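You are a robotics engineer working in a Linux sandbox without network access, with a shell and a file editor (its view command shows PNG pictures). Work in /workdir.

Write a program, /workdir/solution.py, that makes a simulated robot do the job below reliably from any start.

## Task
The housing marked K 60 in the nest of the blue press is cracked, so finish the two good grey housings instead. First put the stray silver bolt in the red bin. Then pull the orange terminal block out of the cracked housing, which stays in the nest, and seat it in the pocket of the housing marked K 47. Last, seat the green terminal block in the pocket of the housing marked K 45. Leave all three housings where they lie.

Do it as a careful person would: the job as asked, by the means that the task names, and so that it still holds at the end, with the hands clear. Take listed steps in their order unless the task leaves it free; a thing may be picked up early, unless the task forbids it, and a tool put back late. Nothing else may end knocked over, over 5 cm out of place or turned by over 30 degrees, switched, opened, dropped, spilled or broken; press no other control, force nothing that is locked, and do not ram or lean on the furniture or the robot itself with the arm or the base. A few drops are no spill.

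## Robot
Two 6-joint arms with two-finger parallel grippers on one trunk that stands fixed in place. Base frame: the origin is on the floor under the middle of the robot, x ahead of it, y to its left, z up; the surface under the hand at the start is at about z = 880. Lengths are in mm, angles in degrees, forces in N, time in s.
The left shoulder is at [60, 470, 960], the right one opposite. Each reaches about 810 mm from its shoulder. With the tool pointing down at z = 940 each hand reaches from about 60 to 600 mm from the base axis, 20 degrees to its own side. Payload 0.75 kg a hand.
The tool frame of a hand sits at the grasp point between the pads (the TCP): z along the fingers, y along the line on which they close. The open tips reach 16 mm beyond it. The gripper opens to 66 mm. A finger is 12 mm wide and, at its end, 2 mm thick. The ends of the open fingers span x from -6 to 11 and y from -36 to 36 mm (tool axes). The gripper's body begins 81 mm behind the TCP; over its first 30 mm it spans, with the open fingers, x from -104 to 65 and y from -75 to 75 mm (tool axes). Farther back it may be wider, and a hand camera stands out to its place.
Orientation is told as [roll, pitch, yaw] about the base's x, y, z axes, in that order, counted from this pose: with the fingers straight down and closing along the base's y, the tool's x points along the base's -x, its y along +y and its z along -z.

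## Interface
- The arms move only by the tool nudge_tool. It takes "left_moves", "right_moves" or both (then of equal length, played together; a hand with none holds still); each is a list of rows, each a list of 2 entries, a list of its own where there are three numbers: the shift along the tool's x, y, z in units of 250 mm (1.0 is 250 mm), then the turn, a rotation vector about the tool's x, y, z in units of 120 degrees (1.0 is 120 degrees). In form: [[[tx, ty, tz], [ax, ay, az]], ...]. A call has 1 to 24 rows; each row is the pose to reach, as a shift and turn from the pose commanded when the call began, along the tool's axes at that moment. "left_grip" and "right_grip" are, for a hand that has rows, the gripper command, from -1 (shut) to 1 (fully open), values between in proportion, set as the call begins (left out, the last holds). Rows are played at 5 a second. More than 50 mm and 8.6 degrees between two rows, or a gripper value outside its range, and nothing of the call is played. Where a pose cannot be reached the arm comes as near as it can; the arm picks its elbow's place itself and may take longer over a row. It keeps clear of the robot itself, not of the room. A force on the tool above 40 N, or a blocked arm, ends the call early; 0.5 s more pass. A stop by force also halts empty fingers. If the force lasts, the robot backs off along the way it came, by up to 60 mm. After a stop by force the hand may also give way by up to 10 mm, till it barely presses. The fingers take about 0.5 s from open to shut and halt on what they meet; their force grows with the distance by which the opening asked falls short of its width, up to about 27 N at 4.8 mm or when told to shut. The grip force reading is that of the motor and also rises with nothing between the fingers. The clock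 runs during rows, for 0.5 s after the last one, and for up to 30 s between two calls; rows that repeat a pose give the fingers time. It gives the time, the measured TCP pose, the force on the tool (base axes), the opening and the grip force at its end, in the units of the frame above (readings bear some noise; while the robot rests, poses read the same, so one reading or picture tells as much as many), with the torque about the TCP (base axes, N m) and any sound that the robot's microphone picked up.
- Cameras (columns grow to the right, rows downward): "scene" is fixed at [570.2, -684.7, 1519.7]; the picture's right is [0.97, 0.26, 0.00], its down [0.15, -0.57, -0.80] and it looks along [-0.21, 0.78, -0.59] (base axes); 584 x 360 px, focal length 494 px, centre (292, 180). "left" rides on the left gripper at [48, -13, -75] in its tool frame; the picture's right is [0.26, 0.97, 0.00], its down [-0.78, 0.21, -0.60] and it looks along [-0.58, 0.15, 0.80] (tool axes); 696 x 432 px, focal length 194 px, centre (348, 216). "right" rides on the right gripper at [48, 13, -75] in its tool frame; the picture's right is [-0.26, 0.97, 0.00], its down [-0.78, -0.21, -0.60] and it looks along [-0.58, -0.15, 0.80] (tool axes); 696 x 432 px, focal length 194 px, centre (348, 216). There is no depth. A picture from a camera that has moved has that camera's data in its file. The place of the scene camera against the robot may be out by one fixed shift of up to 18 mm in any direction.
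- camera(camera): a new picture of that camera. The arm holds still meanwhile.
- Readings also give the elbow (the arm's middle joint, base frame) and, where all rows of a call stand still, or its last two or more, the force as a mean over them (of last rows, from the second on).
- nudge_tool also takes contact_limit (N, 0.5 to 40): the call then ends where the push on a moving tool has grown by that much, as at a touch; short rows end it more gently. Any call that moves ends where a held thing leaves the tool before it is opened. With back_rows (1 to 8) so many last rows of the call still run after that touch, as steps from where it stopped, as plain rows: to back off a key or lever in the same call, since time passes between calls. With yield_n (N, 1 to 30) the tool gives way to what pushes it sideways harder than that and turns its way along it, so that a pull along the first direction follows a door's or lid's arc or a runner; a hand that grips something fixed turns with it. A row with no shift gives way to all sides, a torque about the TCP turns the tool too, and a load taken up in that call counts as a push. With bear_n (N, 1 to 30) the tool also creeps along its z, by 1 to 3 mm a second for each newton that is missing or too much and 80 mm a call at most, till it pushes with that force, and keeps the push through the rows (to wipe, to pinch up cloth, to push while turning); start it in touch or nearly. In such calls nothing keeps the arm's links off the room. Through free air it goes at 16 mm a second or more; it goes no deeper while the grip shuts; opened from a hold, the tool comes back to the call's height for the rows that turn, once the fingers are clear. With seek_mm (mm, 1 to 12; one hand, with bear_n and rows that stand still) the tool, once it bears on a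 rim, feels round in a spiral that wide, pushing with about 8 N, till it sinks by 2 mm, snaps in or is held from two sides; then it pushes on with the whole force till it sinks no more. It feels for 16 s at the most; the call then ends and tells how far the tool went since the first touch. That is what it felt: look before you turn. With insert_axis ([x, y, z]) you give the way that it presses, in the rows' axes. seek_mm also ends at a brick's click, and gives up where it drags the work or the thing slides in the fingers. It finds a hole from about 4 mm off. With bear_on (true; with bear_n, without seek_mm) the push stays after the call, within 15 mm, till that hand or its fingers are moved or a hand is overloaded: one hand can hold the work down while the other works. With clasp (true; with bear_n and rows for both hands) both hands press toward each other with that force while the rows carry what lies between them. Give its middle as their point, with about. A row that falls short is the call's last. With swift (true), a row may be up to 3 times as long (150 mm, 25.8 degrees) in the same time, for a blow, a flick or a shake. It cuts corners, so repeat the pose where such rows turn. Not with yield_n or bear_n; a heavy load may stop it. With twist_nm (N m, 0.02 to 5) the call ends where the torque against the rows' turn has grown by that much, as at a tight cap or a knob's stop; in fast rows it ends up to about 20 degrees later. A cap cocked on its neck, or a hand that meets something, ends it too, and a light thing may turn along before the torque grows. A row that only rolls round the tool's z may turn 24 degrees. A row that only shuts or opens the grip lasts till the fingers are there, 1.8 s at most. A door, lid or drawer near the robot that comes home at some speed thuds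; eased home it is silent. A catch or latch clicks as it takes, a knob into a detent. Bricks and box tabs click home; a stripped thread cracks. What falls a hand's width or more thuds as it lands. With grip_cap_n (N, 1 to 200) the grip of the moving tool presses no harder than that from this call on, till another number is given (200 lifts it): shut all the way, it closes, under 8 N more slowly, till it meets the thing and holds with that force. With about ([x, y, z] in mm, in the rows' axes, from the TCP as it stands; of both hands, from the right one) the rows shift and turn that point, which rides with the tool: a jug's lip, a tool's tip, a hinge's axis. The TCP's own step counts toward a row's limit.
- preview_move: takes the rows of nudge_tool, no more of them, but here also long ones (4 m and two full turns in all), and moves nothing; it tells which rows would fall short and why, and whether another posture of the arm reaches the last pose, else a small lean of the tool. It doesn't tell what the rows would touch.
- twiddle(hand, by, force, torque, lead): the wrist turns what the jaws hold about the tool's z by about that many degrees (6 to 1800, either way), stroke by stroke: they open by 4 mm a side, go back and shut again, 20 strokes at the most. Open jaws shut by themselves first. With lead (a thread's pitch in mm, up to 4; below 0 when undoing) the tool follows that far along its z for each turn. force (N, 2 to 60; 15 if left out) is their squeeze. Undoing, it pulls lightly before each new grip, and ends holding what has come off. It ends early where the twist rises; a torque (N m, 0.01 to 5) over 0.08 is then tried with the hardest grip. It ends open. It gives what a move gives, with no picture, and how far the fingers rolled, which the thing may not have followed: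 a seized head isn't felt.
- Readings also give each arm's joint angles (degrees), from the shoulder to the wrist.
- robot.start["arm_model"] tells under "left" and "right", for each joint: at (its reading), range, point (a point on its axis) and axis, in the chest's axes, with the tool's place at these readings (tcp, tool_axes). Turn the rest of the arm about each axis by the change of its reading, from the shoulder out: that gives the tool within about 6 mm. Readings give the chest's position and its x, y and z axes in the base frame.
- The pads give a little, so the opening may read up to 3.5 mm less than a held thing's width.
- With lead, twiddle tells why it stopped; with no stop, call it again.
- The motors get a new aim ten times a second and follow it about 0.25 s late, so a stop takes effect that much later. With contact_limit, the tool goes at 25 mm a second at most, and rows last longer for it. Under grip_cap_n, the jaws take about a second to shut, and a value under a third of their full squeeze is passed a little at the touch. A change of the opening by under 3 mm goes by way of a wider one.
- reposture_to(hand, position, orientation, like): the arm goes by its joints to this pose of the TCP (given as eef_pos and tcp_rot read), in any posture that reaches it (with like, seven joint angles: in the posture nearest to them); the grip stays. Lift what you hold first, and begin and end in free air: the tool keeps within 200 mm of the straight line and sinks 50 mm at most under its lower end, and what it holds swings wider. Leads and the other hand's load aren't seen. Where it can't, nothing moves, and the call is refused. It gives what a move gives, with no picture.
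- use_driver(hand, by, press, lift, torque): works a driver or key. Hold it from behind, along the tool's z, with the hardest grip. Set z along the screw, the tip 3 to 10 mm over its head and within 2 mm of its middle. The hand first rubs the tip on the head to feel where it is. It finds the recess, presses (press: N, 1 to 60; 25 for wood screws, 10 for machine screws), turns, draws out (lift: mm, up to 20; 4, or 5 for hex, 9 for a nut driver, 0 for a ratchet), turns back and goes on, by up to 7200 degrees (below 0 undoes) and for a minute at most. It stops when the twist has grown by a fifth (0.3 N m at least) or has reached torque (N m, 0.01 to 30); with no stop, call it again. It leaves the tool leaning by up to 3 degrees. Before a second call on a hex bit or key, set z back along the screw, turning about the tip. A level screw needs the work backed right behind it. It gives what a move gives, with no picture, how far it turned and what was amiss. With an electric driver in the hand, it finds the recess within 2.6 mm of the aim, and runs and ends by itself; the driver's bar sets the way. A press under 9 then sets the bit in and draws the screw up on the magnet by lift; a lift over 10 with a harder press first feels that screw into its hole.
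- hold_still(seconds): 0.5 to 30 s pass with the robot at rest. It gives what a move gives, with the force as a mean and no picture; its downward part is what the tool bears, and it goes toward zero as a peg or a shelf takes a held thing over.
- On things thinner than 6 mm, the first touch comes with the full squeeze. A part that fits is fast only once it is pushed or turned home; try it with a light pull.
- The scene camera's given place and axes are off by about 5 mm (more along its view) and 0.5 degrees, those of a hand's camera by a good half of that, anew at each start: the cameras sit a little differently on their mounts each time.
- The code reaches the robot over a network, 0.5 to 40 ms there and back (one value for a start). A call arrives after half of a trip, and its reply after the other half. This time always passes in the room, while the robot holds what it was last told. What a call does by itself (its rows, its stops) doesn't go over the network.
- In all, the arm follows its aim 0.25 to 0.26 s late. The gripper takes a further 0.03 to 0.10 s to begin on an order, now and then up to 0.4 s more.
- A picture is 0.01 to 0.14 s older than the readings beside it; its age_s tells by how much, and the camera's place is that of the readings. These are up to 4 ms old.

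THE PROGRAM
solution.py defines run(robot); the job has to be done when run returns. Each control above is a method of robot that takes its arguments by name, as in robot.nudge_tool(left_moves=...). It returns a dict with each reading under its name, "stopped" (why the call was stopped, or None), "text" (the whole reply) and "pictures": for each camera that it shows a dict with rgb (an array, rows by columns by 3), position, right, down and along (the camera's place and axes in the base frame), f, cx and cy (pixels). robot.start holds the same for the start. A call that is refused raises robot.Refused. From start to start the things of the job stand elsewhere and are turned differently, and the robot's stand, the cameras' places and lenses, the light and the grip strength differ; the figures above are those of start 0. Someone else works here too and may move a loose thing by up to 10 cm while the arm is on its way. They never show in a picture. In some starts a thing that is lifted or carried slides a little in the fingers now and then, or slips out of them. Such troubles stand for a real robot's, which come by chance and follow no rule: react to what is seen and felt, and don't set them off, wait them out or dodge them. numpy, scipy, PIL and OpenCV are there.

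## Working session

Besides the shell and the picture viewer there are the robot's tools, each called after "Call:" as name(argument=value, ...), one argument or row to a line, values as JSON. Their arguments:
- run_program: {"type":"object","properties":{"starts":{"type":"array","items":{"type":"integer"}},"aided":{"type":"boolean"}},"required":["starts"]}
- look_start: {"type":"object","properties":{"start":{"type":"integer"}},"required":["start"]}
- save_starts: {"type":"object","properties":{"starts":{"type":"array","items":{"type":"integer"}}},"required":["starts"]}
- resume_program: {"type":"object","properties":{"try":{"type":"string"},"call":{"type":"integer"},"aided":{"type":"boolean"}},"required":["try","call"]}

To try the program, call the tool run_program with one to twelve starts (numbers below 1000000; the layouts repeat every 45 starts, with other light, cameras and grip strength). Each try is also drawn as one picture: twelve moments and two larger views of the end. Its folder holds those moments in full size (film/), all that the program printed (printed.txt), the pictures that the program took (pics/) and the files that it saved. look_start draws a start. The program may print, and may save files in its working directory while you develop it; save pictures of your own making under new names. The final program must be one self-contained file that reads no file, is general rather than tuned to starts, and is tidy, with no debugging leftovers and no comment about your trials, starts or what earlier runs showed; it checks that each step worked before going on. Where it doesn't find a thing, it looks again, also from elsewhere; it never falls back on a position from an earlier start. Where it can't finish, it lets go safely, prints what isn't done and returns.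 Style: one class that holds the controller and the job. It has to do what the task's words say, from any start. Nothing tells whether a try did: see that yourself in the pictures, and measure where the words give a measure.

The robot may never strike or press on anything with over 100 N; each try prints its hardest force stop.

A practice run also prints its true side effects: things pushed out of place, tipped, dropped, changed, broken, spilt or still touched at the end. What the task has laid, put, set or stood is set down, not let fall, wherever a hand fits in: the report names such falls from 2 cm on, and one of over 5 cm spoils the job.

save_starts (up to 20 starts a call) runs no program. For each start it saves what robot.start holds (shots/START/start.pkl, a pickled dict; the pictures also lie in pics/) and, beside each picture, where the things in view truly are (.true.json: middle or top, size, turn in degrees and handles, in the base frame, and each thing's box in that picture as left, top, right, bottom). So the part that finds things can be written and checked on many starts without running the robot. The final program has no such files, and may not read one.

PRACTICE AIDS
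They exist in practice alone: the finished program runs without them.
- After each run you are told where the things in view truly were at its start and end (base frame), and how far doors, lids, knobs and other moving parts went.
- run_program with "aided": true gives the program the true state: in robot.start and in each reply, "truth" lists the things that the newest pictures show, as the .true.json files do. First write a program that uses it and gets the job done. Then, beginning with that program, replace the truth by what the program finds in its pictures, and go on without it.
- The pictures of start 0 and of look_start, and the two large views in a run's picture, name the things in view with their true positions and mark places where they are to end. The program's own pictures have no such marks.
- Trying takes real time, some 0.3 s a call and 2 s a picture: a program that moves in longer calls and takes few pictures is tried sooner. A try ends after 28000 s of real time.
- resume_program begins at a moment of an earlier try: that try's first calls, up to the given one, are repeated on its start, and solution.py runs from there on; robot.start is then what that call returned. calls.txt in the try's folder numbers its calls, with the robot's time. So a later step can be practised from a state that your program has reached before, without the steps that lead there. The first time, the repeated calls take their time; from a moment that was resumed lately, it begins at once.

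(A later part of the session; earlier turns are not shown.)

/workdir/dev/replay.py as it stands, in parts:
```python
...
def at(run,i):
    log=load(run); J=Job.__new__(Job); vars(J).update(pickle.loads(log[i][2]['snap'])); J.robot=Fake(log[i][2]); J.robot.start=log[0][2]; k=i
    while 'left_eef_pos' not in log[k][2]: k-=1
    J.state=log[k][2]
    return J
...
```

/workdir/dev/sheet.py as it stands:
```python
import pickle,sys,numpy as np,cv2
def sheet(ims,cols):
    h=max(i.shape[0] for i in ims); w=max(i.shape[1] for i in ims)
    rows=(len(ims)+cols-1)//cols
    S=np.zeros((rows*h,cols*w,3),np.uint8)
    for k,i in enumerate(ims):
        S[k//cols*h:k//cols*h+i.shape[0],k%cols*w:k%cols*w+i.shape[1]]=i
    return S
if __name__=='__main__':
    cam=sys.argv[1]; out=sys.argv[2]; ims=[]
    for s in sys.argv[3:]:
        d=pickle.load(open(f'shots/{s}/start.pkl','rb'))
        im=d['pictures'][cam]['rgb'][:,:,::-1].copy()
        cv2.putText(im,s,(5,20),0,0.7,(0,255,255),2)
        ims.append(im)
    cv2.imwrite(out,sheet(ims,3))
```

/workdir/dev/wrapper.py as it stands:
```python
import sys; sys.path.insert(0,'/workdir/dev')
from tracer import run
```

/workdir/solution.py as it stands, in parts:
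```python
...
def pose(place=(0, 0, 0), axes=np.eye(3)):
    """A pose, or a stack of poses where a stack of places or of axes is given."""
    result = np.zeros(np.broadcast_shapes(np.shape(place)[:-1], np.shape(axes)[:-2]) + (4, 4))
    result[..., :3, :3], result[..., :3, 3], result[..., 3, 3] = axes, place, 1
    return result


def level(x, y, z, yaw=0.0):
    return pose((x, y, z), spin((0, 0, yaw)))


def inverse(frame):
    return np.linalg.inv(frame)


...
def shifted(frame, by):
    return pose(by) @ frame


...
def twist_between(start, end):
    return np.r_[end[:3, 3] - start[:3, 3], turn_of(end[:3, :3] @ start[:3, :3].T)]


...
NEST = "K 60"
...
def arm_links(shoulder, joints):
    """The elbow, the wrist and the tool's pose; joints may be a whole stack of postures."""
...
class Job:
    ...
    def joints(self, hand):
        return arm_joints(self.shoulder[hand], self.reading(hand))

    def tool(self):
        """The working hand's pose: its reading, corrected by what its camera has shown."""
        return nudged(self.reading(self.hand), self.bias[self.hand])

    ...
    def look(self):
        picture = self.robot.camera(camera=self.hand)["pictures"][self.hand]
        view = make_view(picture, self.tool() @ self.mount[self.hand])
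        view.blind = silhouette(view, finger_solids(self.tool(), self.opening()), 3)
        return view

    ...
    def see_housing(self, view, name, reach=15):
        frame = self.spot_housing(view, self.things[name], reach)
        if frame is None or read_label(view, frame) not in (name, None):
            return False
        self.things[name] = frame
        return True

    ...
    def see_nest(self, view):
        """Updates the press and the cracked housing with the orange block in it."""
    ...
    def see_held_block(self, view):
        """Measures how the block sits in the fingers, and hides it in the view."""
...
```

Call:
resume_program(
  try="014_start8",
  call=173,
)

```text
start 8: the program ran to its end; ended at 450 s after 138 calls; force stops 0; side effects: none; picture: runs/017_start8/film.png
truly, at the start (base frame, mm): bolt middle [424.0, -210.0, 899.0], turned -118.0 degrees; red reject bin middle [355.0, -64.0, 920.0], turned 144.0 degrees; terminal block middle [658.0, -78.0, 931.0], turned -90.0 degrees; K 47 pocket top [418.0, -259.0, 888.0], turned -90.0 degrees; terminal block middle [524.0, 159.0, 893.0], turned 9.0 degrees; K 45 pocket top [375.0, 171.0, 888.0], turned -55.0 degrees; switch housing middle [397.0, 160.0, 892.0], turned -55.0 degrees; switch housing middle [430.0, -281.0, 892.0], turned -90.0 degrees; press lever middle [679.0, -82.0, 1196.0], turned to -0.0 degrees (shut 0.0, open 70.0); press ram middle [684.0, -127.0, 1074.0], slid to -0.0 (shut -1.0, open 52.0)
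truly, at the end (base frame, mm): bolt middle [356.0, -63.0, 892.0], turned -128.0 degrees; red reject bin middle [355.0, -64.0, 920.0], turned 144.0 degrees; terminal block middle [416.0, -260.0, 901.0], turned -89.0 degrees; K 47 pocket top [415.0, -260.0, 888.0], turned -89.0 degrees; terminal block middle [376.0, 167.0, 901.0], turned -54.0 degrees; K 45 pocket top [377.0, 167.0, 888.0], turned -55.0 degrees; switch housing middle [427.0, -282.0, 892.0], turned -89.0 degrees; test fixture clamp middle [638.0, -563.0, 1064.0], turned to 0.0 degrees (shut 90.0, open 0.0); switch housing middle [399.0, 156.0, 892.0], turned -55.0 degrees; test fixture tilting table middle [693.0, -537.0, 1010.0], turned to 0.0 degrees (shut 0.0, open 65.0)
truly, parts that move: press lever turns from 0 (shut) to 70 (open) degrees: -0 at the start, -0 to -0 on the way, -0 at the end; press ram slides from -1 (shut) to 52 (open) mm: -0 at the start, -0 to -0 on the way, -0 at the end; test fixture clamp turns from 90 (shut) to 0 (open) degrees: 0 at the start, 0 to 0 on the way, 0 at the end; test fixture tilting table turns from 0 (shut) to 65 (open) degrees: 0 at the start, 0 to 0 on the way, 0 at the end; marking die slides from 0 (shut) to 11 (open) mm: -0 at the start, -0 to -0 on the way, -0 at the end
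Setback: green: slipped out of the fingers
The job is done.
```

```bash
cd /workdir; dev/tr 017_start8 22 140 'see_\|move' | cut -c1-130; cp dev/job.py solution.py
```

```text
 23 > seat green K 45 t=264
 23 > find_loose_block green t=264
 24 travel <511 196 1011.0 y150 t180> err [ 0.4 -0.2 0.8] q [-32 52 26 3 103 -2] bias [-1.8 -3.1 0.7]
 26 find_block -> {pose=<521 193 893.3 y150 t90> share=0.92 count=55 marks=0.00 cover=0.90 score=1.81 sure=True}
 27 travel <510 193 1011.0 y60 t180> err [-0.2 0.6 1.3] q [-33 51 27 3 103 88] bias [-1.8 -3.1 0.7]
 28 find_block -> {pose=<519 191 894.7 y-123 t79> share=0.84 count=47 marks=0.00 cover=0.93 score=1.77 sure=True}
 30 travel <513 198 1011.0 y-120 t180> err [ 1.1 -0.5 -4.2] q [-32 52 27 3 103 -91] bias [-1.8 -3.1 0.7]
 31 find_block -> {pose=<522 194 896.4 y-137 t91> share=0.93 count=51 marks=0.00 cover=0.89 score=1.82 sure=True}
 31 > park t=282
 32 travel <313 470 1126.1 y180 t180> err [-6.4 -0.9 5.9] q [ -3 -10 86 3 102 -2] bias [-1.8 -3.1 0.7]
 33 > park t=288
 34 travel <512 200 1011.0 y150 t180> err [-0.3 0.1 1.3] q [-32 51 28 3 103 -1] bias [-1.8 -3.1 0.7]
 35 find_block -> {pose=<521 194 895.8 y-114 t90> share=0.90 count=56 marks=0.00 cover=0.92 score=1.83 sure=True}
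 36 travel <511 198 1011.0 y60 t180> err [ 0.7 0.1 -0.3] q [-32 51 28 3 102 88] bias [-1.8 -3.1 0.7]
 37 find_block -> {pose=<519 191 895.8 y-122 t77> share=0.88 count=49 marks=0.00 cover=0.94 score=1.81 sure=True}
 39 travel <514 203 1011.0 y-120 t180> err [1.3 1.3 0.6] q [-31 51 28 3 102 -91] bias [-1.8 -3.1 0.7]
 40 find_block -> {pose=<521 193 897.1 y-161 t91> share=0.93 count=51 marks=0.00 cover=0.89 score=1.82 sure=True}
 41 travel <496 176 1011.0 y150 t180> err [ 0.2 -0.1 0.1] q [-35 50 29 3 102 -4] bias [-1.8 -3.1 0.7]
 42 find_block -> {pose=<522 193 896.8 y-159 t90> share=0.80 count=44 marks=0.00 cover=0.82 score=1.62 sure=True}
 43 travel <495 173 1011.0 y60 t180> err [ 0.1 -1.2 -2.2] q [-36 51 28 3 102 85] bias [-1.8 -3.1 0.7]
 44 find_block -> {pose=<522 192 889.4 y174 t94> share=0.86 count=54 marks=0.00 cover=0.94 score=1.79 sure=True}
 46 travel <498 178 1011.0 y-120 t180> err [1.2 1.2 0.4] q [-35 51 28 3 102 -94] bias [-1.8 -3.1 0.7]
 47 find_block -> {pose=<523 194 895.5 y178 t90> share=0.81 count=87 marks=21.06 cover=0.90 score=2.06 sure=True}
 47 > pick green (green) t=324
 47 best_grasp green (green) -> {hand=left pose=<26 0 9.2 y180 t135> opening=40.60 cost=4.94}
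 48 travel <490 172 1003.4 y-119 t135> err [ 0.6 -1.8 -1. ] q [ -50 58 30 47 107 -102] bias [-0.3 -3.1 1.1]
 49 best_grasp green (green) -> {hand=left pose=<26 0 9.2 y180 t135> opening=40.60 cost=4.65}
 64 XX seat green: slipped out of the fingers
 65 !! nudge_tool ['stopped in row 3 (left hand): the held thing left the tool; the commanded pose is now the measured one']
 66 > seat green K 45 t=342
 66 > find_loose_block green t=342
 67 travel <504 186 1011.0 y150 t180> err [-1.4 1.7 -1.2] q [-34 50 28 5 103 -3] bias [-6.9 -4. 1.5]
 69 find_block -> {pose=<563 136 872.6 y139 t94> share=0.86 count=54 marks=0.00 cover=0.92 score=1.78 sure=True}
 70 travel <545 146 1011.2 y150 t165> err [-0.2 -2. 5.5] q [-36 52 25 6 88 -5] bias [-6.9 -4. 1.5]
 71 find_block -> {pose=<559 139 884.0 y-39 t89> share=0.87 count=48 marks=0.00 cover=0.93 score=1.80 sure=True}
 72 travel <540 162 1011.2 y105 t165> err [-0.1 0. -1.1] q [-31 53 24 -6 93 44] bias [-6.9 -4. 1.5]
 73 find_block -> {pose=<558 139 886.5 y-45 t82> share=0.68 count=43 marks=0.00 cover=0.92 score=1.60 sure=True}
 75 travel <542 169 1009.7 y-90 t165> err [ 0.6 -1.1 3.6] q [ -29 57 15 -9 100 -121] bias [-6.9 -4. 1.5]
 76 find_block -> {pose=<558 140 881.6 y141 t90> share=0.94 count=47 marks=0.00 cover=0.97 score=1.91 sure=True}
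 76 > park t=363
 78 travel <313 470 1126.1 y180 t180> err [-5.2 -0.2 1.3] q [ -3 -10 86 4 101 -2] bias [-6.9 -4. 1.5]
 79 > park t=370
 81 travel <547 151 1011.2 y150 t165> err [1.4 0.4 4.4] q [-35 52 25 6 89 -4] bias [-6.9 -4. 1.5]
 82 find_block -> {pose=<559 139 884.9 y-39 t90> share=0.85 count=47 marks=0.00 cover=0.93 score=1.79 sure=True}
 83 travel <549 163 1011.2 y105 t165> err [ 1.2 -0.3 5.1] q [-30 57 15 -6 97 44] bias [-6.9 -4. 1.5]
 84 find_block -> {pose=<558 138 883.1 y-40 t88> share=0.83 count=52 marks=0.00 cover=0.87 score=1.70 sure=True}
 85 travel <533 144 1009.7 y15 t165> err [ 1.1 -0. 1. ] q [-40 58 15 16 99 129] bias [-6.9 -4. 1.5]
 86 find_block -> {pose=<559 139 885.1 y-39 t90> share=0.94 count=59 marks=0.00 cover=0.95 score=1.89 sure=True}
 87 travel <496 176 1011.0 y150 t180> err [-0.4 -1.2 -0.6] q [-36 51 27 4 103 -5] bias [-6.9 -4. 1.5]
 88 find_block -> {pose=<560 137 883.0 y-39 t88> share=0.89 count=49 marks=0.00 cover=0.89 score=1.79 sure=True}
 89 travel <495 173 1011.0 y60 t180> err [ 1.9 -0.2 3.9] q [-36 51 26 4 103 85] bias [-6.9 -4. 1.5]
 90 find_block -> {pose=<558 136 882.9 y-40 t84> share=0.73 count=46 marks=0.00 cover=0.93 score=1.66 sure=True}
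 92 travel <498 178 1011.0 y-120 t180> err [-0.3 -0.5 -0.9] q [-35 51 27 4 103 -94] bias [-6.9 -4. 1.5]
 93 find_block -> {pose=<559 138 885.4 y-39 t89> share=0.75 count=80 marks=16.36 cover=0.83 score=1.85 sure=True}
 93 > pick green (green) t=404
 93 best_grasp green (green) -> {hand=left pose=<-2 21 10.2 y-98 t139> opening=54.33 cost=1.92}
 94 travel <517 124 990.3 y-139 t131> err [ 0.5 -0.6 9.6] q [-53 59 29 52 94 -90] bias [-3.1 -3.5 1. ]
 95 find_block -> {pose=<561 136 897.2 y-39 t91> share=0.85 count=91 marks=33.40 cover=0.84 score=2.25 sure=True}
 95 best_grasp green (green) -> {hand=left pose=<-2 21 10.2 y-98 t139> opening=54.33 cost=1.64}
107 > insert K 45 t=418
108 travel <407 194 968.4 y-152 t138> err [-1.9 1.4 -0.2] q [-25 38 65 -32 94 -55] bias [-6.9 -4.8 2.2]
109 misfit K 45 130 -> [ 0.6 20.4 65.6 2.2 0.3 1.2]
111 misfit K 45 15 -> [-1.6 1. 26.8 0.8 -1.1 1.4]
113 misfit K 45 -> [ 0.6 -0.1 15.8 0.7 -0.4 0.7]
115 misfit K 45 -> [ 1.4 0.3 12.1 1.6 -1.5 0.5]
117 misfit K 45 -> [ 2.4 0.5 12.5 0.9 -1.6 1.1]
119 misfit K 45 -> [ 2.4 0.2 12.4 0.8 -0.9 1. ]
121 misfit K 45 15 -> [ 0.2 -0.6 28. 0.6 -0.3 0.8]
123 misfit K 45 -> [ 1.4 0.5 16.3 0.4 -0.2 0.5]
125 misfit K 45 -> [ 0.9 0.1 16.3 0.3 -0.1 -0.1]
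127 misfit K 45 -> [-1.4 -1.2 13.5 0.1 -0. 0. ]
129 misfit K 45 -> [-0.6 -0.8 14.7 -0.2 0.6 0.4]
131 misfit K 45 -> [ 0. -0.3 7.6 -0.2 0.4 0. ]
133 sink 3 -> None
134 misfit K 45 -> [-0.4 -0.7 0.7 -2.1 3.4 -1. ]
134 > release 6 t=441
138 is_seated green K 45 -> True
138 > return_bin t=445
138 > park t=445
139 travel <313 470 1126.1 y180 t180> err [-6.8 -2.7 1.1] q [ -2 -10 88 2 100 -2] bias [ 5.4 -2.5 0.8]
139 cpu 26 (np.float64(0.6833333333333333), 123, array([ 0.9, 0.4, 0.1, 0.1, -0.2, 1.4]))
```

Call:
run_program(
  starts=[3],
)

```text
start 3: the program ran to its end; ended at 236 s after 180 calls; force stops 0; side effects: none; picture: runs/018_start3/film.png
truly, at the start (base frame, mm): bolt middle [424.0, -160.0, 899.0], turned -118.0 degrees; red reject bin middle [341.0, -28.0, 920.0], turned 90.0 degrees; terminal block middle [658.0, -28.0, 931.0], turned -90.0 degrees; K 47 pocket top [418.0, -209.0, 888.0], turned -90.0 degrees; terminal block middle [566.0, 210.0, 893.0], turned -87.0 degrees; K 45 pocket top [378.0, 200.0, 888.0], turned 131.0 degrees; switch housing middle [354.0, 209.0, 892.0], turned 131.0 degrees; switch housing middle [430.0, -231.0, 892.0], turned -90.0 degrees; press ram middle [684.0, -77.0, 1074.0], slid to -0.0 (shut -1.0, open 52.0); press lever middle [679.0, -32.0, 1196.0], turned to -0.0 degrees (shut 0.0, open 70.0); marking die middle [684.0, -77.0, 987.0], slid to -0.0 (shut 0.0, open 11.0); cracked housing middle [670.0, -50.0, 922.0], turned -90.0 degrees
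truly, at the end (base frame, mm): bolt middle [341.0, -33.0, 892.0], turned -117.0 degrees; red reject bin middle [341.0, -28.0, 920.0], turned 90.0 degrees; terminal block middle [418.0, -209.0, 901.0], turned -89.0 degrees; K 47 pocket top [418.0, -209.0, 888.0], turned -90.0 degrees; terminal block middle [375.0, 200.0, 901.0], turned 131.0 degrees; K 45 pocket top [375.0, 202.0, 888.0], turned 131.0 degrees; test fixture clamp middle [638.0, -513.0, 1064.0], turned to 0.0 degrees (shut 90.0, open 0.0); switch housing middle [352.0, 211.0, 892.0], turned 131.0 degrees; switch housing middle [430.0, -231.0, 892.0], turned -90.0 degrees; test fixture tilting table middle [693.0, -487.0, 1010.0], turned to 0.0 degrees (shut 0.0, open 65.0)
truly, parts that move: press ram slides from -1 (shut) to 52 (open) mm: -0 at the start, -0 to -0 on the way, -0 at the end; press lever turns from 0 (shut) to 70 (open) degrees: -0 at the start, -0 to -0 on the way, -0 at the end; marking die slides from 0 (shut) to 11 (open) mm: -0 at the start, -0 to -0 on the way, -0 at the end; test fixture clamp turns from 90 (shut) to 0 (open) degrees: 0 at the start, 0 to 0 on the way, 0 at the end; test fixture tilting table turns from 0 (shut) to 65 (open) degrees: 0 at the start, 0 to 0 on the way, 0 at the end; test fixture clamp spindle slides from 0 (shut) to 8 (open) mm: 0 at the start, 0 to 0 on the way, 0 at the end; test fixture clamp pad slides from 0 (shut) to 3 (open) mm: -0 at the start, -0 to -0 on the way, -0 at the end
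Setback: orange: not where it was
Setback: K 45: block and pocket are not both in sight
The job is done.
```

```bash
cd /workdir; cp dev/wrapper.py solution.py; cd dev; cat > t14.py <<'E'
from replay import *
from scipy.optimize import least_squares
D={'left':[],'right':[]}
def add(run,calls,name,true):
    for i in calls:
        J=at(run,i); v=J.look()
        if J.held: J.see_held_block(v)
        if name not in J.things: J.things[name]=true
        ok=J.see_nest(v) if name==NEST else J.see_housing(v,name,60)
        if ok: D[J.hand].append((J.shoulder[J.hand],J.joints(J.hand),true@inverse(J.things[name])@J.tool()))
add('017_start8',[3,5,10,109,111,113],'K 45',level(374,171,900,-55))
add('014_start8',[8,173,175,179,185],'K 45',level(375,171,900,-55))
add('013_start8',[11,13,15,18,23,29,96,98],'K 47',level(418,-209-50,900,-90))
add('013_start8',[47,49,52],NEST,level(658,-78,930,-90))
for h,L in D.items():
    def res(x): return np.array([twist_between(shifted(arm_links(s,q+x[:6])[2]@pose(x[6:9]),x[9:12]),T) for s,q,T in L])
    print(h); r0=res(np.zeros(12))
    f=least_squares(lambda x:np.r_[(res(x)*(1,1,1,2,2,2)).ravel(),x[6:]*50],np.zeros(12))
    g=least_squares(lambda x:np.r_[(res(x)*(1,1,1,2,2,2)).ravel(),x[6:]*.2],np.zeros(12))
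    for (s,q,T),a,b,c in zip(L,r0,res(f.x),res(g.x)): print(q.round(),a.round(1),b.round(1),c.round(1))
    print(f.x,g.x)
E
python t14.py
```

```text
left
[-45.  28.  65.   3.  89.   0.] [-5.6 -0.8  0.5 -3.7  0.3  2.4] [-1.2 -0.1  0.4 -0.3 -0.6  0.2] [-1.6  0.2 -0.1 -0.1 -0.4 -0. ]
[-49.  42.  46.  11. 107.  66.] [-4.2  0.5 -1.2 -3.8  0.7  2. ] [-1.4  0.8 -0.4 -0.6 -0.1  0.4] [ 0.1  0.1  0.4 -0.4  0.2  0. ]
[-48.  39.  60.  11.  96.  64.] [-4.4 -0.9 -1.4 -3.4  1.   2.5] [-0.  -1.  -0.4 -0.1  0.1  0.3] [-0.1 -0.4  0.3  0.1  0.5 -0.1]
[-25.  38.  65. -32.  94. -55.] [ 0.6 -1.6  5.1 -2.9  0.7  3.2] [ 0.6  0.7 -1.  -0.4  0.3 -0.7] [ 0.5  0.3 -0.9 -0.2  0.5 -0.1]
[-26.  38.  72. -34.  88. -51.] [ 1.2 -2.5  5.  -2.5  0.5  3.6] [ 0.6 -0.5 -0.9 -0.3  0.1 -0.7] [-0.2 -0.1 -0.7 -0.   0.3 -0.1]
[-26.  40.  71. -33.  88. -51.] [ 0.9 -2.9  4.8 -2.3  0.4  3.7] [ 0.2 -0.8 -1.2 -0.2 -0.  -0.7] [-0.6 -0.3 -0.7  0.1  0.2 -0. ]
[-43.  35.  55.   0.  90.   2.] [-2.5 -1.2  1.7 -3.5  0.8  2.5] [ 0.7 -0.3 -0.2 -0.  -0.1  0.3] [ 0.9 -0.3 -0.1  0.1  0.1  0.1]
[-45.  27.  64.   3.  89.  -0.] [-3.2 -0.6  0.8 -3.7  0.9  2.4] [ 1.2  0.1  0.7 -0.2  0.   0.2] [ 0.9  0.3  0.3 -0.1  0.2 -0. ]
[-44.  27.  66.   3.  89. -90.] [-3.3 -1.2  0.8 -3.6  1.   2.4] [ 1.2 -0.5  0.8 -0.2  0.2  0.1] [ 1.2 -0.5  0.3  0.   0.4 -0.1]
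[-46.  35.  53.   6. 101. -36.] [-5.2 -0.1 -0.2 -3.5  0.2  2.1] [-1.5  0.7 -0.1 -0.2 -0.6  0.3] [-0.8 -0.1  0.1 -0.  -0.4 -0. ]
[-43.  46.  34.  -1. 116. -19.] [-4.3  1.8  1.6 -4.   0.   1.9] [-2.6  3.3 -0.2 -0.9 -0.6  0.2] [-0.3  1.1  1.  -0.8 -0.4  0.1]
[ 0.95 -1.77  2.49 -3.1  -2.44 -1.19  0.   -0.    0.   -0.    0.   -0.  ] [ 0.77 -0.84 -0.15 -3.09 -0.99 -1.6  -0.21  0.31  2.64 -3.19  4.56 -3.66]
right
[26. 23. 71.  1. 85. -4.] [-0.3 -1.1  0.5 -1.5 -0.1  3.8] [-0.6  0.7  0.9 -0.5 -0.2 -0.1] [-0.3  0.4  0.4 -0.4 -0.2 -0.1]
[30. 23. 72.  2. 84. -0.] [-0.1 -0.9  0.  -1.5 -0.2  3.8] [-0.5  0.8  0.5 -0.5 -0.2 -0.1] [-0.4  0.5  0.  -0.5 -0.2 -0. ]
[ 30.  22.  73.   2.  83. -90.] [ 1.1 -1.6  0.  -0.9 -0.2  3.9] [ 0.6  0.1  0.5  0.  -0.1 -0. ] [-0.2  0.1  0.   0.1 -0.1  0. ]
[30. 22. 73.  1. 84. 90.] [ 0.4 -0.7  0.2 -1.1  0.2  3.8] [-0.1  1.   0.6 -0.1  0.2 -0.1] [-0.2 -0.3  0.1 -0.   0.2 -0. ]
[ 32.  21.  87.   9.  58. -26.] [-0.1 -1.8 -0.9 -1.6 -1.   3.7] [-0.2 -0.6  0.3 -0.2 -0.1 -0.3] [ 0.  -0.2 -0.1 -0.1 -0.  -0.1]
[ 33.  27.  89.  10.  52. -30.] [-0.2 -2.  -0.9 -1.4 -0.8  3.9] [-0.2 -0.9  0.3 -0.2 -0.  -0.3] [ 0.3 -0.1 -0.2 -0.1  0.1 -0.1]
[ 22.  18.  87.  18.  69. -70.] [-0.4 -1.9 -0.7 -0.8 -1.   3.8] [-0.2 -0.5  0.5  0.1 -0.1 -0.2] [-0.1 -0.   0.2  0.2 -0.1 -0. ]
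[ 23.  22.  87.  18.  67. -70.] [-0.5 -1.9 -0.6 -0.7 -1.1  3.9] [-0.2 -0.6  0.5  0.  -0.3 -0.2] [ 0.   0.1  0.2  0.1 -0.2  0.1]
[38. 40. 58. -7. 37. 13.] [ 0.8 -1.2 -1.8 -3.3 -1.1  3.3] [ 0.7 -1.   0.  -0.1  0.3  0.5] [ 0.5 -0.4  0.3  0.1  0.4  0.6]
[ 45.  53.  36. -43.  54.  60.] [ 0.4  0.3 -1.6 -4.1 -0.5  2.2] [ 0.2  1.  -1.3 -0.2 -0.1  0.3] [-0.3  0.2 -0.6  0.1 -0.2  0.1]
[ 43.  57.  36. -41.  49.  60.] [ 1.  -0.2 -1.4 -4.  -0.7  2.4] [ 0.8  0.5 -1.  -0.1 -0.2  0.4] [ 0.5 -0.  -0.2  0.2 -0.3  0.2]
[ 0.15  0.28 -0.32 -0.81  0.57 -3.66  0.    0.   -0.    0.    0.    0.  ] [-0.17  0.31  0.27 -0.85 -0.03 -3.92  0.67  0.07 -0.76 -0.62  2.97  2.96]
```

```bash
cd /workdir; ls; ls dev; ls runs | tail -20
```

```text
dev
pics
runs
shots
solution.py
start0
view
__pycache__
ba.py
ba_b.pkl
ba_b.py
ba_b2.pkl
ba_b2.py
ba_f.py
ba_h.pkl
ba_h.py
ba_h2.pkl
ba_h2.py
base.py
build.sh
crop.py
exp_trim.py
harness.py
job.py
p1.py
p2.py
p3.py
p4.py
plot.py
replay.py
resume.txt
sheet.py
t1.py
t10.py
t11.py
t12.py
t13.py
t14.py
t2.py
t3.py
t4.py
t5.py
t6.py
t7.py
t8.py
t9.py
t_scene.py
tr
tracer.py
vis.py
wrapper.py
006_start1
007_start8
008_start17
009_start17
010_start3
011_start0
011_start11
011_start12
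011_start15
011_start21
011_start23
011_start26
011_start6
012_start8
013_start8
014_start8
015_start8
016_start8
017_start8
018_start3
```

```bash
cd /workdir; cat dev/p1*.py
```

```text
"""Finish two switch housings: bolt into the bin, orange block into K 47, green block into K 45.

Poses are 4 x 4 matrices, lengths are in mm and angles in degrees. The arms' own readings are
only good to a centimetre, so every grasp and insertion is steered by the hand's camera, which
fits edge models of the parts to its pictures.
"""
from contextlib import suppress
from functools import lru_cache
from itertools import product
from types import SimpleNamespace

import cv2
import numpy as np
from scipy.optimize import minimize
from scipy.spatial.transform import Rotation

HANDS = ("left", "right")
BENCH = 880.0
UP = np.array([0.0, 0.0, 1.0])


# ---------------------------------------------------------------------------------- geometry

def spin(vector):
    """The rotation matrix for a rotation vector, or for each of a stack."""
    matrices = Rotation.from_rotvec(np.reshape(vector, (-1, 3)), degrees=True).as_matrix()
    return matrices.reshape(np.shape(vector) + (3,))


def turn_of(matrix):
    return Rotation.from_matrix(matrix).as_rotvec(degrees=True)


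def pose(place=(0, 0, 0), axes=np.eye(3)):
    """A pose, or a stack of poses where a stack of places or of axes is given."""
    result = np.zeros(np.broadcast_shapes(np.shape(place)[:-1], np.shape(axes)[:-2]) + (4, 4))
    result[..., :3, :3], result[..., :3, 3], result[..., 3, 3] = axes, place, 1
    return result


def level(x, y, z, yaw=0.0):
    return pose((x, y, z), spin((0, 0, yaw)))


def inverse(frame):
    return np.linalg.inv(frame)


def apply(frame, points):
    """Points moved by a pose, or by each of a stack of poses."""
    place = frame[:3, 3] if frame.ndim == 2 else frame[..., None, :3, 3]
    return np.asarray(points, float) @ np.swapaxes(frame[..., :3, :3], -1, -2) + place


def shifted(frame, by):
    return pose(by) @ frame


def raised(frame, by):
    return shifted(frame, by * UP)


def nudged(frame, twist):
    """The frame shifted by twist[:3] and turned about its own origin by twist[3:]."""
    return pose(frame[..., :3, 3] + twist[..., :3], spin(twist[..., 3:]) @ frame[..., :3, :3])


def twist_between(start, end):
    return np.r_[end[:3, 3] - start[:3, 3], turn_of(end[:3, :3] @ start[:3, :3].T)]


def gap_between(start, end):
    """Distance and angle between two poses."""
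    twist = twist_between(start, end)
    return np.linalg.norm(twist[:3]), np.linalg.norm(twist[3:])


def line_between(start, end, step, turn=8.0):
    """Poses from just after start up to end, at most step mm and turn degrees apart."""
    distance, angle = gap_between(start, end)
    count = max(1, int(np.ceil(max(distance / step, angle / turn))))
    return nudged(start, np.outer(np.arange(1, count + 1) / count, twist_between(start, end)))


def yaw_of(frame):
    return np.degrees(np.arctan2(frame[1, 0], frame[0, 0]))


def angle_between(a, b):
    return np.degrees(np.arctan2(np.linalg.norm(np.cross(a, b)), np.dot(a, b)))


def unit(vectors):
    vectors = np.asarray(vectors, float)
    return vectors / np.maximum(np.linalg.norm(vectors, axis=-1, keepdims=True), 1e-9)


def corners(low, high):
    return np.array(list(product(*zip(low, high))), float)


# ------------------------------------------------------------------------ shapes of the parts
#
# Housing: origin in the middle of the pocket's rim, x toward the label, y along the cable channel.
# Block: origin in its middle, z toward the screws; it fits when its axes are the housing's.
# Bolt: origin in the middle of its thread, x along it.
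# Bin: origin in the middle of its underside.
# Press, test fixture and bench: in the frame of the housing that lies in the press's nest.

RIM_HEIGHT, NEST_RIM_HEIGHT, POCKET_DEPTH, LABEL_HEIGHT = 20.0, 50.0, 12.0, 4.3
POCKET = [(-19.5, 14.5), (-19.5, -14.5), (19.5, -14.5), (19.5, 7.93), (12.93, 14.5)]
HOUSING_OUTLINE = [(-32, 51), (-32, -12), (-17, -27), (76, -27), (76, 51)]
HOUSING_HOLES = [(-25.85, 17.0), (-25.85, -3.0), (12.0, -20.8)]
HOUSING_BOXES = [((-32, -14, -20), (77, 52, 0)), ((-26, -21, -20), (77, 52, 0)), ((-19, -28, -20), (77, 52, 0)),
                 ((24, -24, 0), (74, 48, 4.3)), ((-16, 32, 0), (16, 42, 4))]
LETTER_K = [[(33.65, 5.9), (33.65, -5.4)], [(36.0, 0.1), (41.3, 5.9)], [(36.9, 0.5), (41.7, -5.4)]]
DIGITS = {"4": [[(54.45, 5.9), (54.45, -5.4)], [(48.3, -2.3), (56.7, -2.3)],
                [(49.0, -1.7), (54.0, 5.9)]],
          "5": [[(65, 5.1), (59.5, 5.1), (59.2, 0.5), (62, 1.5), (64.5, 0), (65, -2), (64, -4.2),
                 (61.7, -4.9), (59.3, -4), (58.6, -2.8)]],
          "7": [[(58.3, 5.1), (65, 5.1), (62.3, 0), (61, -5.4)]]}

BLOCK_HALF = np.array([18.5, 13.3, 12.9])
BLOCK_OUTLINE = [(-18.5, -13.25), (18.5, -13.25), (18.5, 7.05), (12.2, 13.35), (-18.5, 13.35)]
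BLOCK_CORNERS = np.array([(x, y, z) for x, y in BLOCK_OUTLINE for z in (-12.9, 12.9)])
TERMINALS = (-12, -4, 4, 12)
SEATED = level(0, 0, BLOCK_HALF[2] - POCKET_DEPTH)

BOLT_BOX = ((-30, -7, -7), (30, 7, 7))
BIN_HEIGHT, BIN_FLOOR = 80.0, 3.0
BIN_BOX = ((-95, -95, 0), (95, 95, 80))
BIN_BOXES = [((-95, -95, 0), (-91, 95, 80)), ((91, -95, 0), (95, 95, 80)), ((-95, -95, 0), (95, -91, 80)),
             ((-95, 91, 0), (95, 95, 80)), ((-95, -95, 0), (95, 95, 3))]

PRESS_BLUE = [((-60, -56, -50), (108, 182, -28)), ((20, 2, 122), (78, 162, 198))]
PRESS_BOXES = PRESS_BLUE + [
    ((-45, -40, -28), (89, 64, -12)),      # nest
    ((35, 12, 50), (63, 40, 240)),         # ram
    ((27, 110, -28), (71, 154, 220)),      # column
    ((-8, 30, 150), (20, 72, 240)),        # lever's hub
    ((-10, -26, 240), (18, 42, 380)),      # lever
    ((205, -60, -50), (600, 160, -36)),    # test fixture's plate
    ((225, -42, -36), (600, 160, 150))]    # test fixture
BENCH_TOP = ((-363, -428, -999), (900, 400, 999))

NEST = "K 60"
HOUSINGS = ("K 47", "K 45")
SOLIDS = {"bin": BIN_BOXES, "bolt": [BOLT_BOX], "press": PRESS_BOXES, NEST: HOUSING_BOXES,
          **dict.fromkeys(HOUSINGS, HOUSING_BOXES), **dict.fromkeys(("orange", "green"), [(-BLOCK_HALF, BLOCK_HALF)])}

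# Kinds of edge samples: darker on the left, any contrast, gold on grey, gold on a colour, and the
# edges of a coloured solid, which are its outline where one of their faces shows, else creases.
DARK, ANY, GOLD, CONTACT, OUTLINE, CREASE = range(6)


def edge(start, end, count, kind, face=UP, other_face=(0, 0, 0)):
    """Samples along an edge, each with its direction, the normals of its faces and its kind."""
    start, end = np.array(start, float), np.array(end, float)
    return [np.r_[start + (end - start) * (i + 1) / (count + 1), unit(end - start), face,
                  other_face, kind] for i in range(count)]


def edge_line(points, z, spacing, kind):
    return [sample for a, b in zip(points, points[1:]) for sample in
            edge((*a, z), (*b, z), max(1, int(np.linalg.norm(np.subtract(a, b)) / spacing)), kind)]


def edge_ring(x, y, z, radius):
    return [np.r_[x + radius * np.cos(a), y + radius * np.sin(a), z, -np.sin(a), np.cos(a), 0, UP,
                  0, 0, 0, DARK] for a in np.linspace(0, 2 * np.pi, 10, endpoint=False)]


def edge_prism(outline, bottom, tops, spacing):
    """The outline edges of an upright prism whose corners reach the given heights."""
    outline = np.array(outline, float)
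    sides = np.roll(outline, -1, axis=0) - outline
    faces = np.c_[unit(sides)[:, ::-1] * (1, -1), np.zeros(len(sides))]
    samples = []
    for i, (a, b) in enumerate(zip(outline, outline + sides)):
        count = int(np.linalg.norm(b - a) / spacing)
        samples += edge((*a, tops[i]), (*b, tops[(i + 1) % len(tops)]), count, OUTLINE, UP, faces[i])
        samples += edge((*a, bottom), (*b, bottom), count, OUTLINE, faces[i], -UP)
        samples += edge((*a, bottom), (*a, tops[i]), int((tops[i] - bottom) / spacing), OUTLINE,
                        faces[i - 1], faces[i])
    return samples


def housing_edges(cracked):
    samples = edge_line([(-4.5, 14.5)] + POCKET + [(4.5, 14.5)], 0, 2, DARK)
    for near, far in ((14.5, 31), (44, 51)):
        samples += edge_line([(4.5, near), (4.5, far)], 0, 2, DARK)
        samples += edge_line([(-4.5, far), (-4.5, near)], 0, 2, DARK)
    samples += edge_line([(4.5, 32.3), (-4.5, 32.3)], 1.9, 2.5, DARK)
    samples += edge_line([(-4.5, 41.9), (4.5, 41.9)], 1.9, 2.5, DARK)
    for x, y in HOUSING_HOLES:
        samples += edge_ring(x, y, 0, 3.4)
    for x in TERMINALS:
        strip = [(x - 1.2, -9.75), (x + 1.2, -9.75), (x + 1.2, 9.75), (x - 1.2, 9.75)]
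        samples += edge_line(strip + strip[:1], -11.45, 3.8, GOLD)
    for line in ([(-32, 47), (-32, -12), (-17, -27), (70, -27)], [(70, 51), (6, 51)],
                 [(-6, 51), (-28, 51)]):
        samples += edge_line(line, 0, 3.5, ANY)
    label = [(29.1, -17.95), (29.1, 7.95), (69.05, 7.95), (69.05, -17.95)]
    samples += edge_line(label + label[:1], LABEL_HEIGHT, 3, DARK)
    for a, b in map(np.array, LETTER_K + ([] if cracked else DIGITS["4"][:2])):
        side = unit(b - a)[::-1] * (0.95, -0.95)
        samples += edge_line([a + side, b + side], LABEL_HEIGHT, 2.5, DARK)
        samples += edge_line([b - side, a - side], LABEL_HEIGHT, 2.5, DARK)
    return np.array(samples)


def block_edges():
    top = BLOCK_HALF[2]
    samples = [s for s in edge_prism(BLOCK_OUTLINE, -top, [top] * 5, 2.5)
               if s[1] > -5.7 or s[2] < top - 2.5]
    samples += edge((-18.5, -13, top - 3), (18.5, -13, top - 3), 6, OUTLINE, UP, (0, -1, 0))
    for x in TERMINALS:
        samples += edge_ring(x, 3.27, top, 3.08)
        samples += edge_line([(x + 3, -5.67), (x - 3, -5.67)], top, 2, DARK)
        wire_hole = [(x - 2.4, 8.3), (x - 2.4, 2.6), (x + 2.4, 2.6), (x + 2.4, 8.3)]
        for (xa, za), (xb, zb) in zip(wire_hole, wire_hole[1:]):
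            samples += edge((xa, -13.1, za), (xb, -13.1, zb), 2, DARK, (0, -1, -0.3))
        contact = [(x - 2.25, -10.5, -top), (x + 2.25, -10.5, -top), (x + 2.25, 10.5, -top), (x - 2.25, 10.5, -top)]
        for a, b, count in zip(contact, contact[1:] + contact[:1], (1, 5, 1, 5)):
            samples += edge(a, b, count, CONTACT, -UP)
    return np.array(samples)


def finger_edges(opening):
    samples = []
    for side in (1, -1):
        for a, b, count in (((-18.2, 4.17, -34), (-1.58, 0, 15.85), 16),
                            ((-1.58, 0, 15.85), (8.0, 0, 15.85), 4),
                            ((8.0, 1.41, 15.85), (16.7, 16.92, -24), 16)):
            ends = (np.array([a, b]) + (0, opening / 2, 0)) * (1, side, 1)
            samples += edge(*ends[::-side], count, DARK, (1, 0, 0))
    return np.array(samples)


def nest_edges():
    """The edges of the housing in the nest that its block cannot hide, with those of its sides."""
    samples = [s for s in housing_edges(cracked=True) if abs(s[0]) > 21 or s[1] < -16]
    for start, end in (((25, -23, 4), (72, -23, 4)), ((25, -23, 0), (72, -23, 0)),
                       ((-17, -27, -11.5), (68, -27, -11.5))):
        samples += edge(start, end, 12, ANY, (0, -1, 0))
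    return np.array(samples)


HOUSING_EDGES, NEST_EDGES, BLOCK_EDGES = housing_edges(cracked=False), nest_edges(), block_edges()
SEATED_EDGES = BLOCK_EDGES[BLOCK_EDGES[:, 2] > 1] + np.eye(13)[2] * SEATED[2, 3]
BIN_EDGES = np.array(edge_prism([(-91, -95), (91, -95), (95, -91), (95, 91), (91, 95), (-91, 95),
                                 (-95, 91), (-95, -91)], 0, [BIN_HEIGHT] * 8, 5))

# A finger's cross sections: z, the span in x, and the span in y beyond half the opening.
FINGER = np.array([(16, -2, 8, 0, 2), (-24, -15, 20, 3, 17), (-45, -21, 27, 4, 23),
                   (-58, -22, 34, 4, 25), (-72, -20, 24, 2, 25)], float)
```

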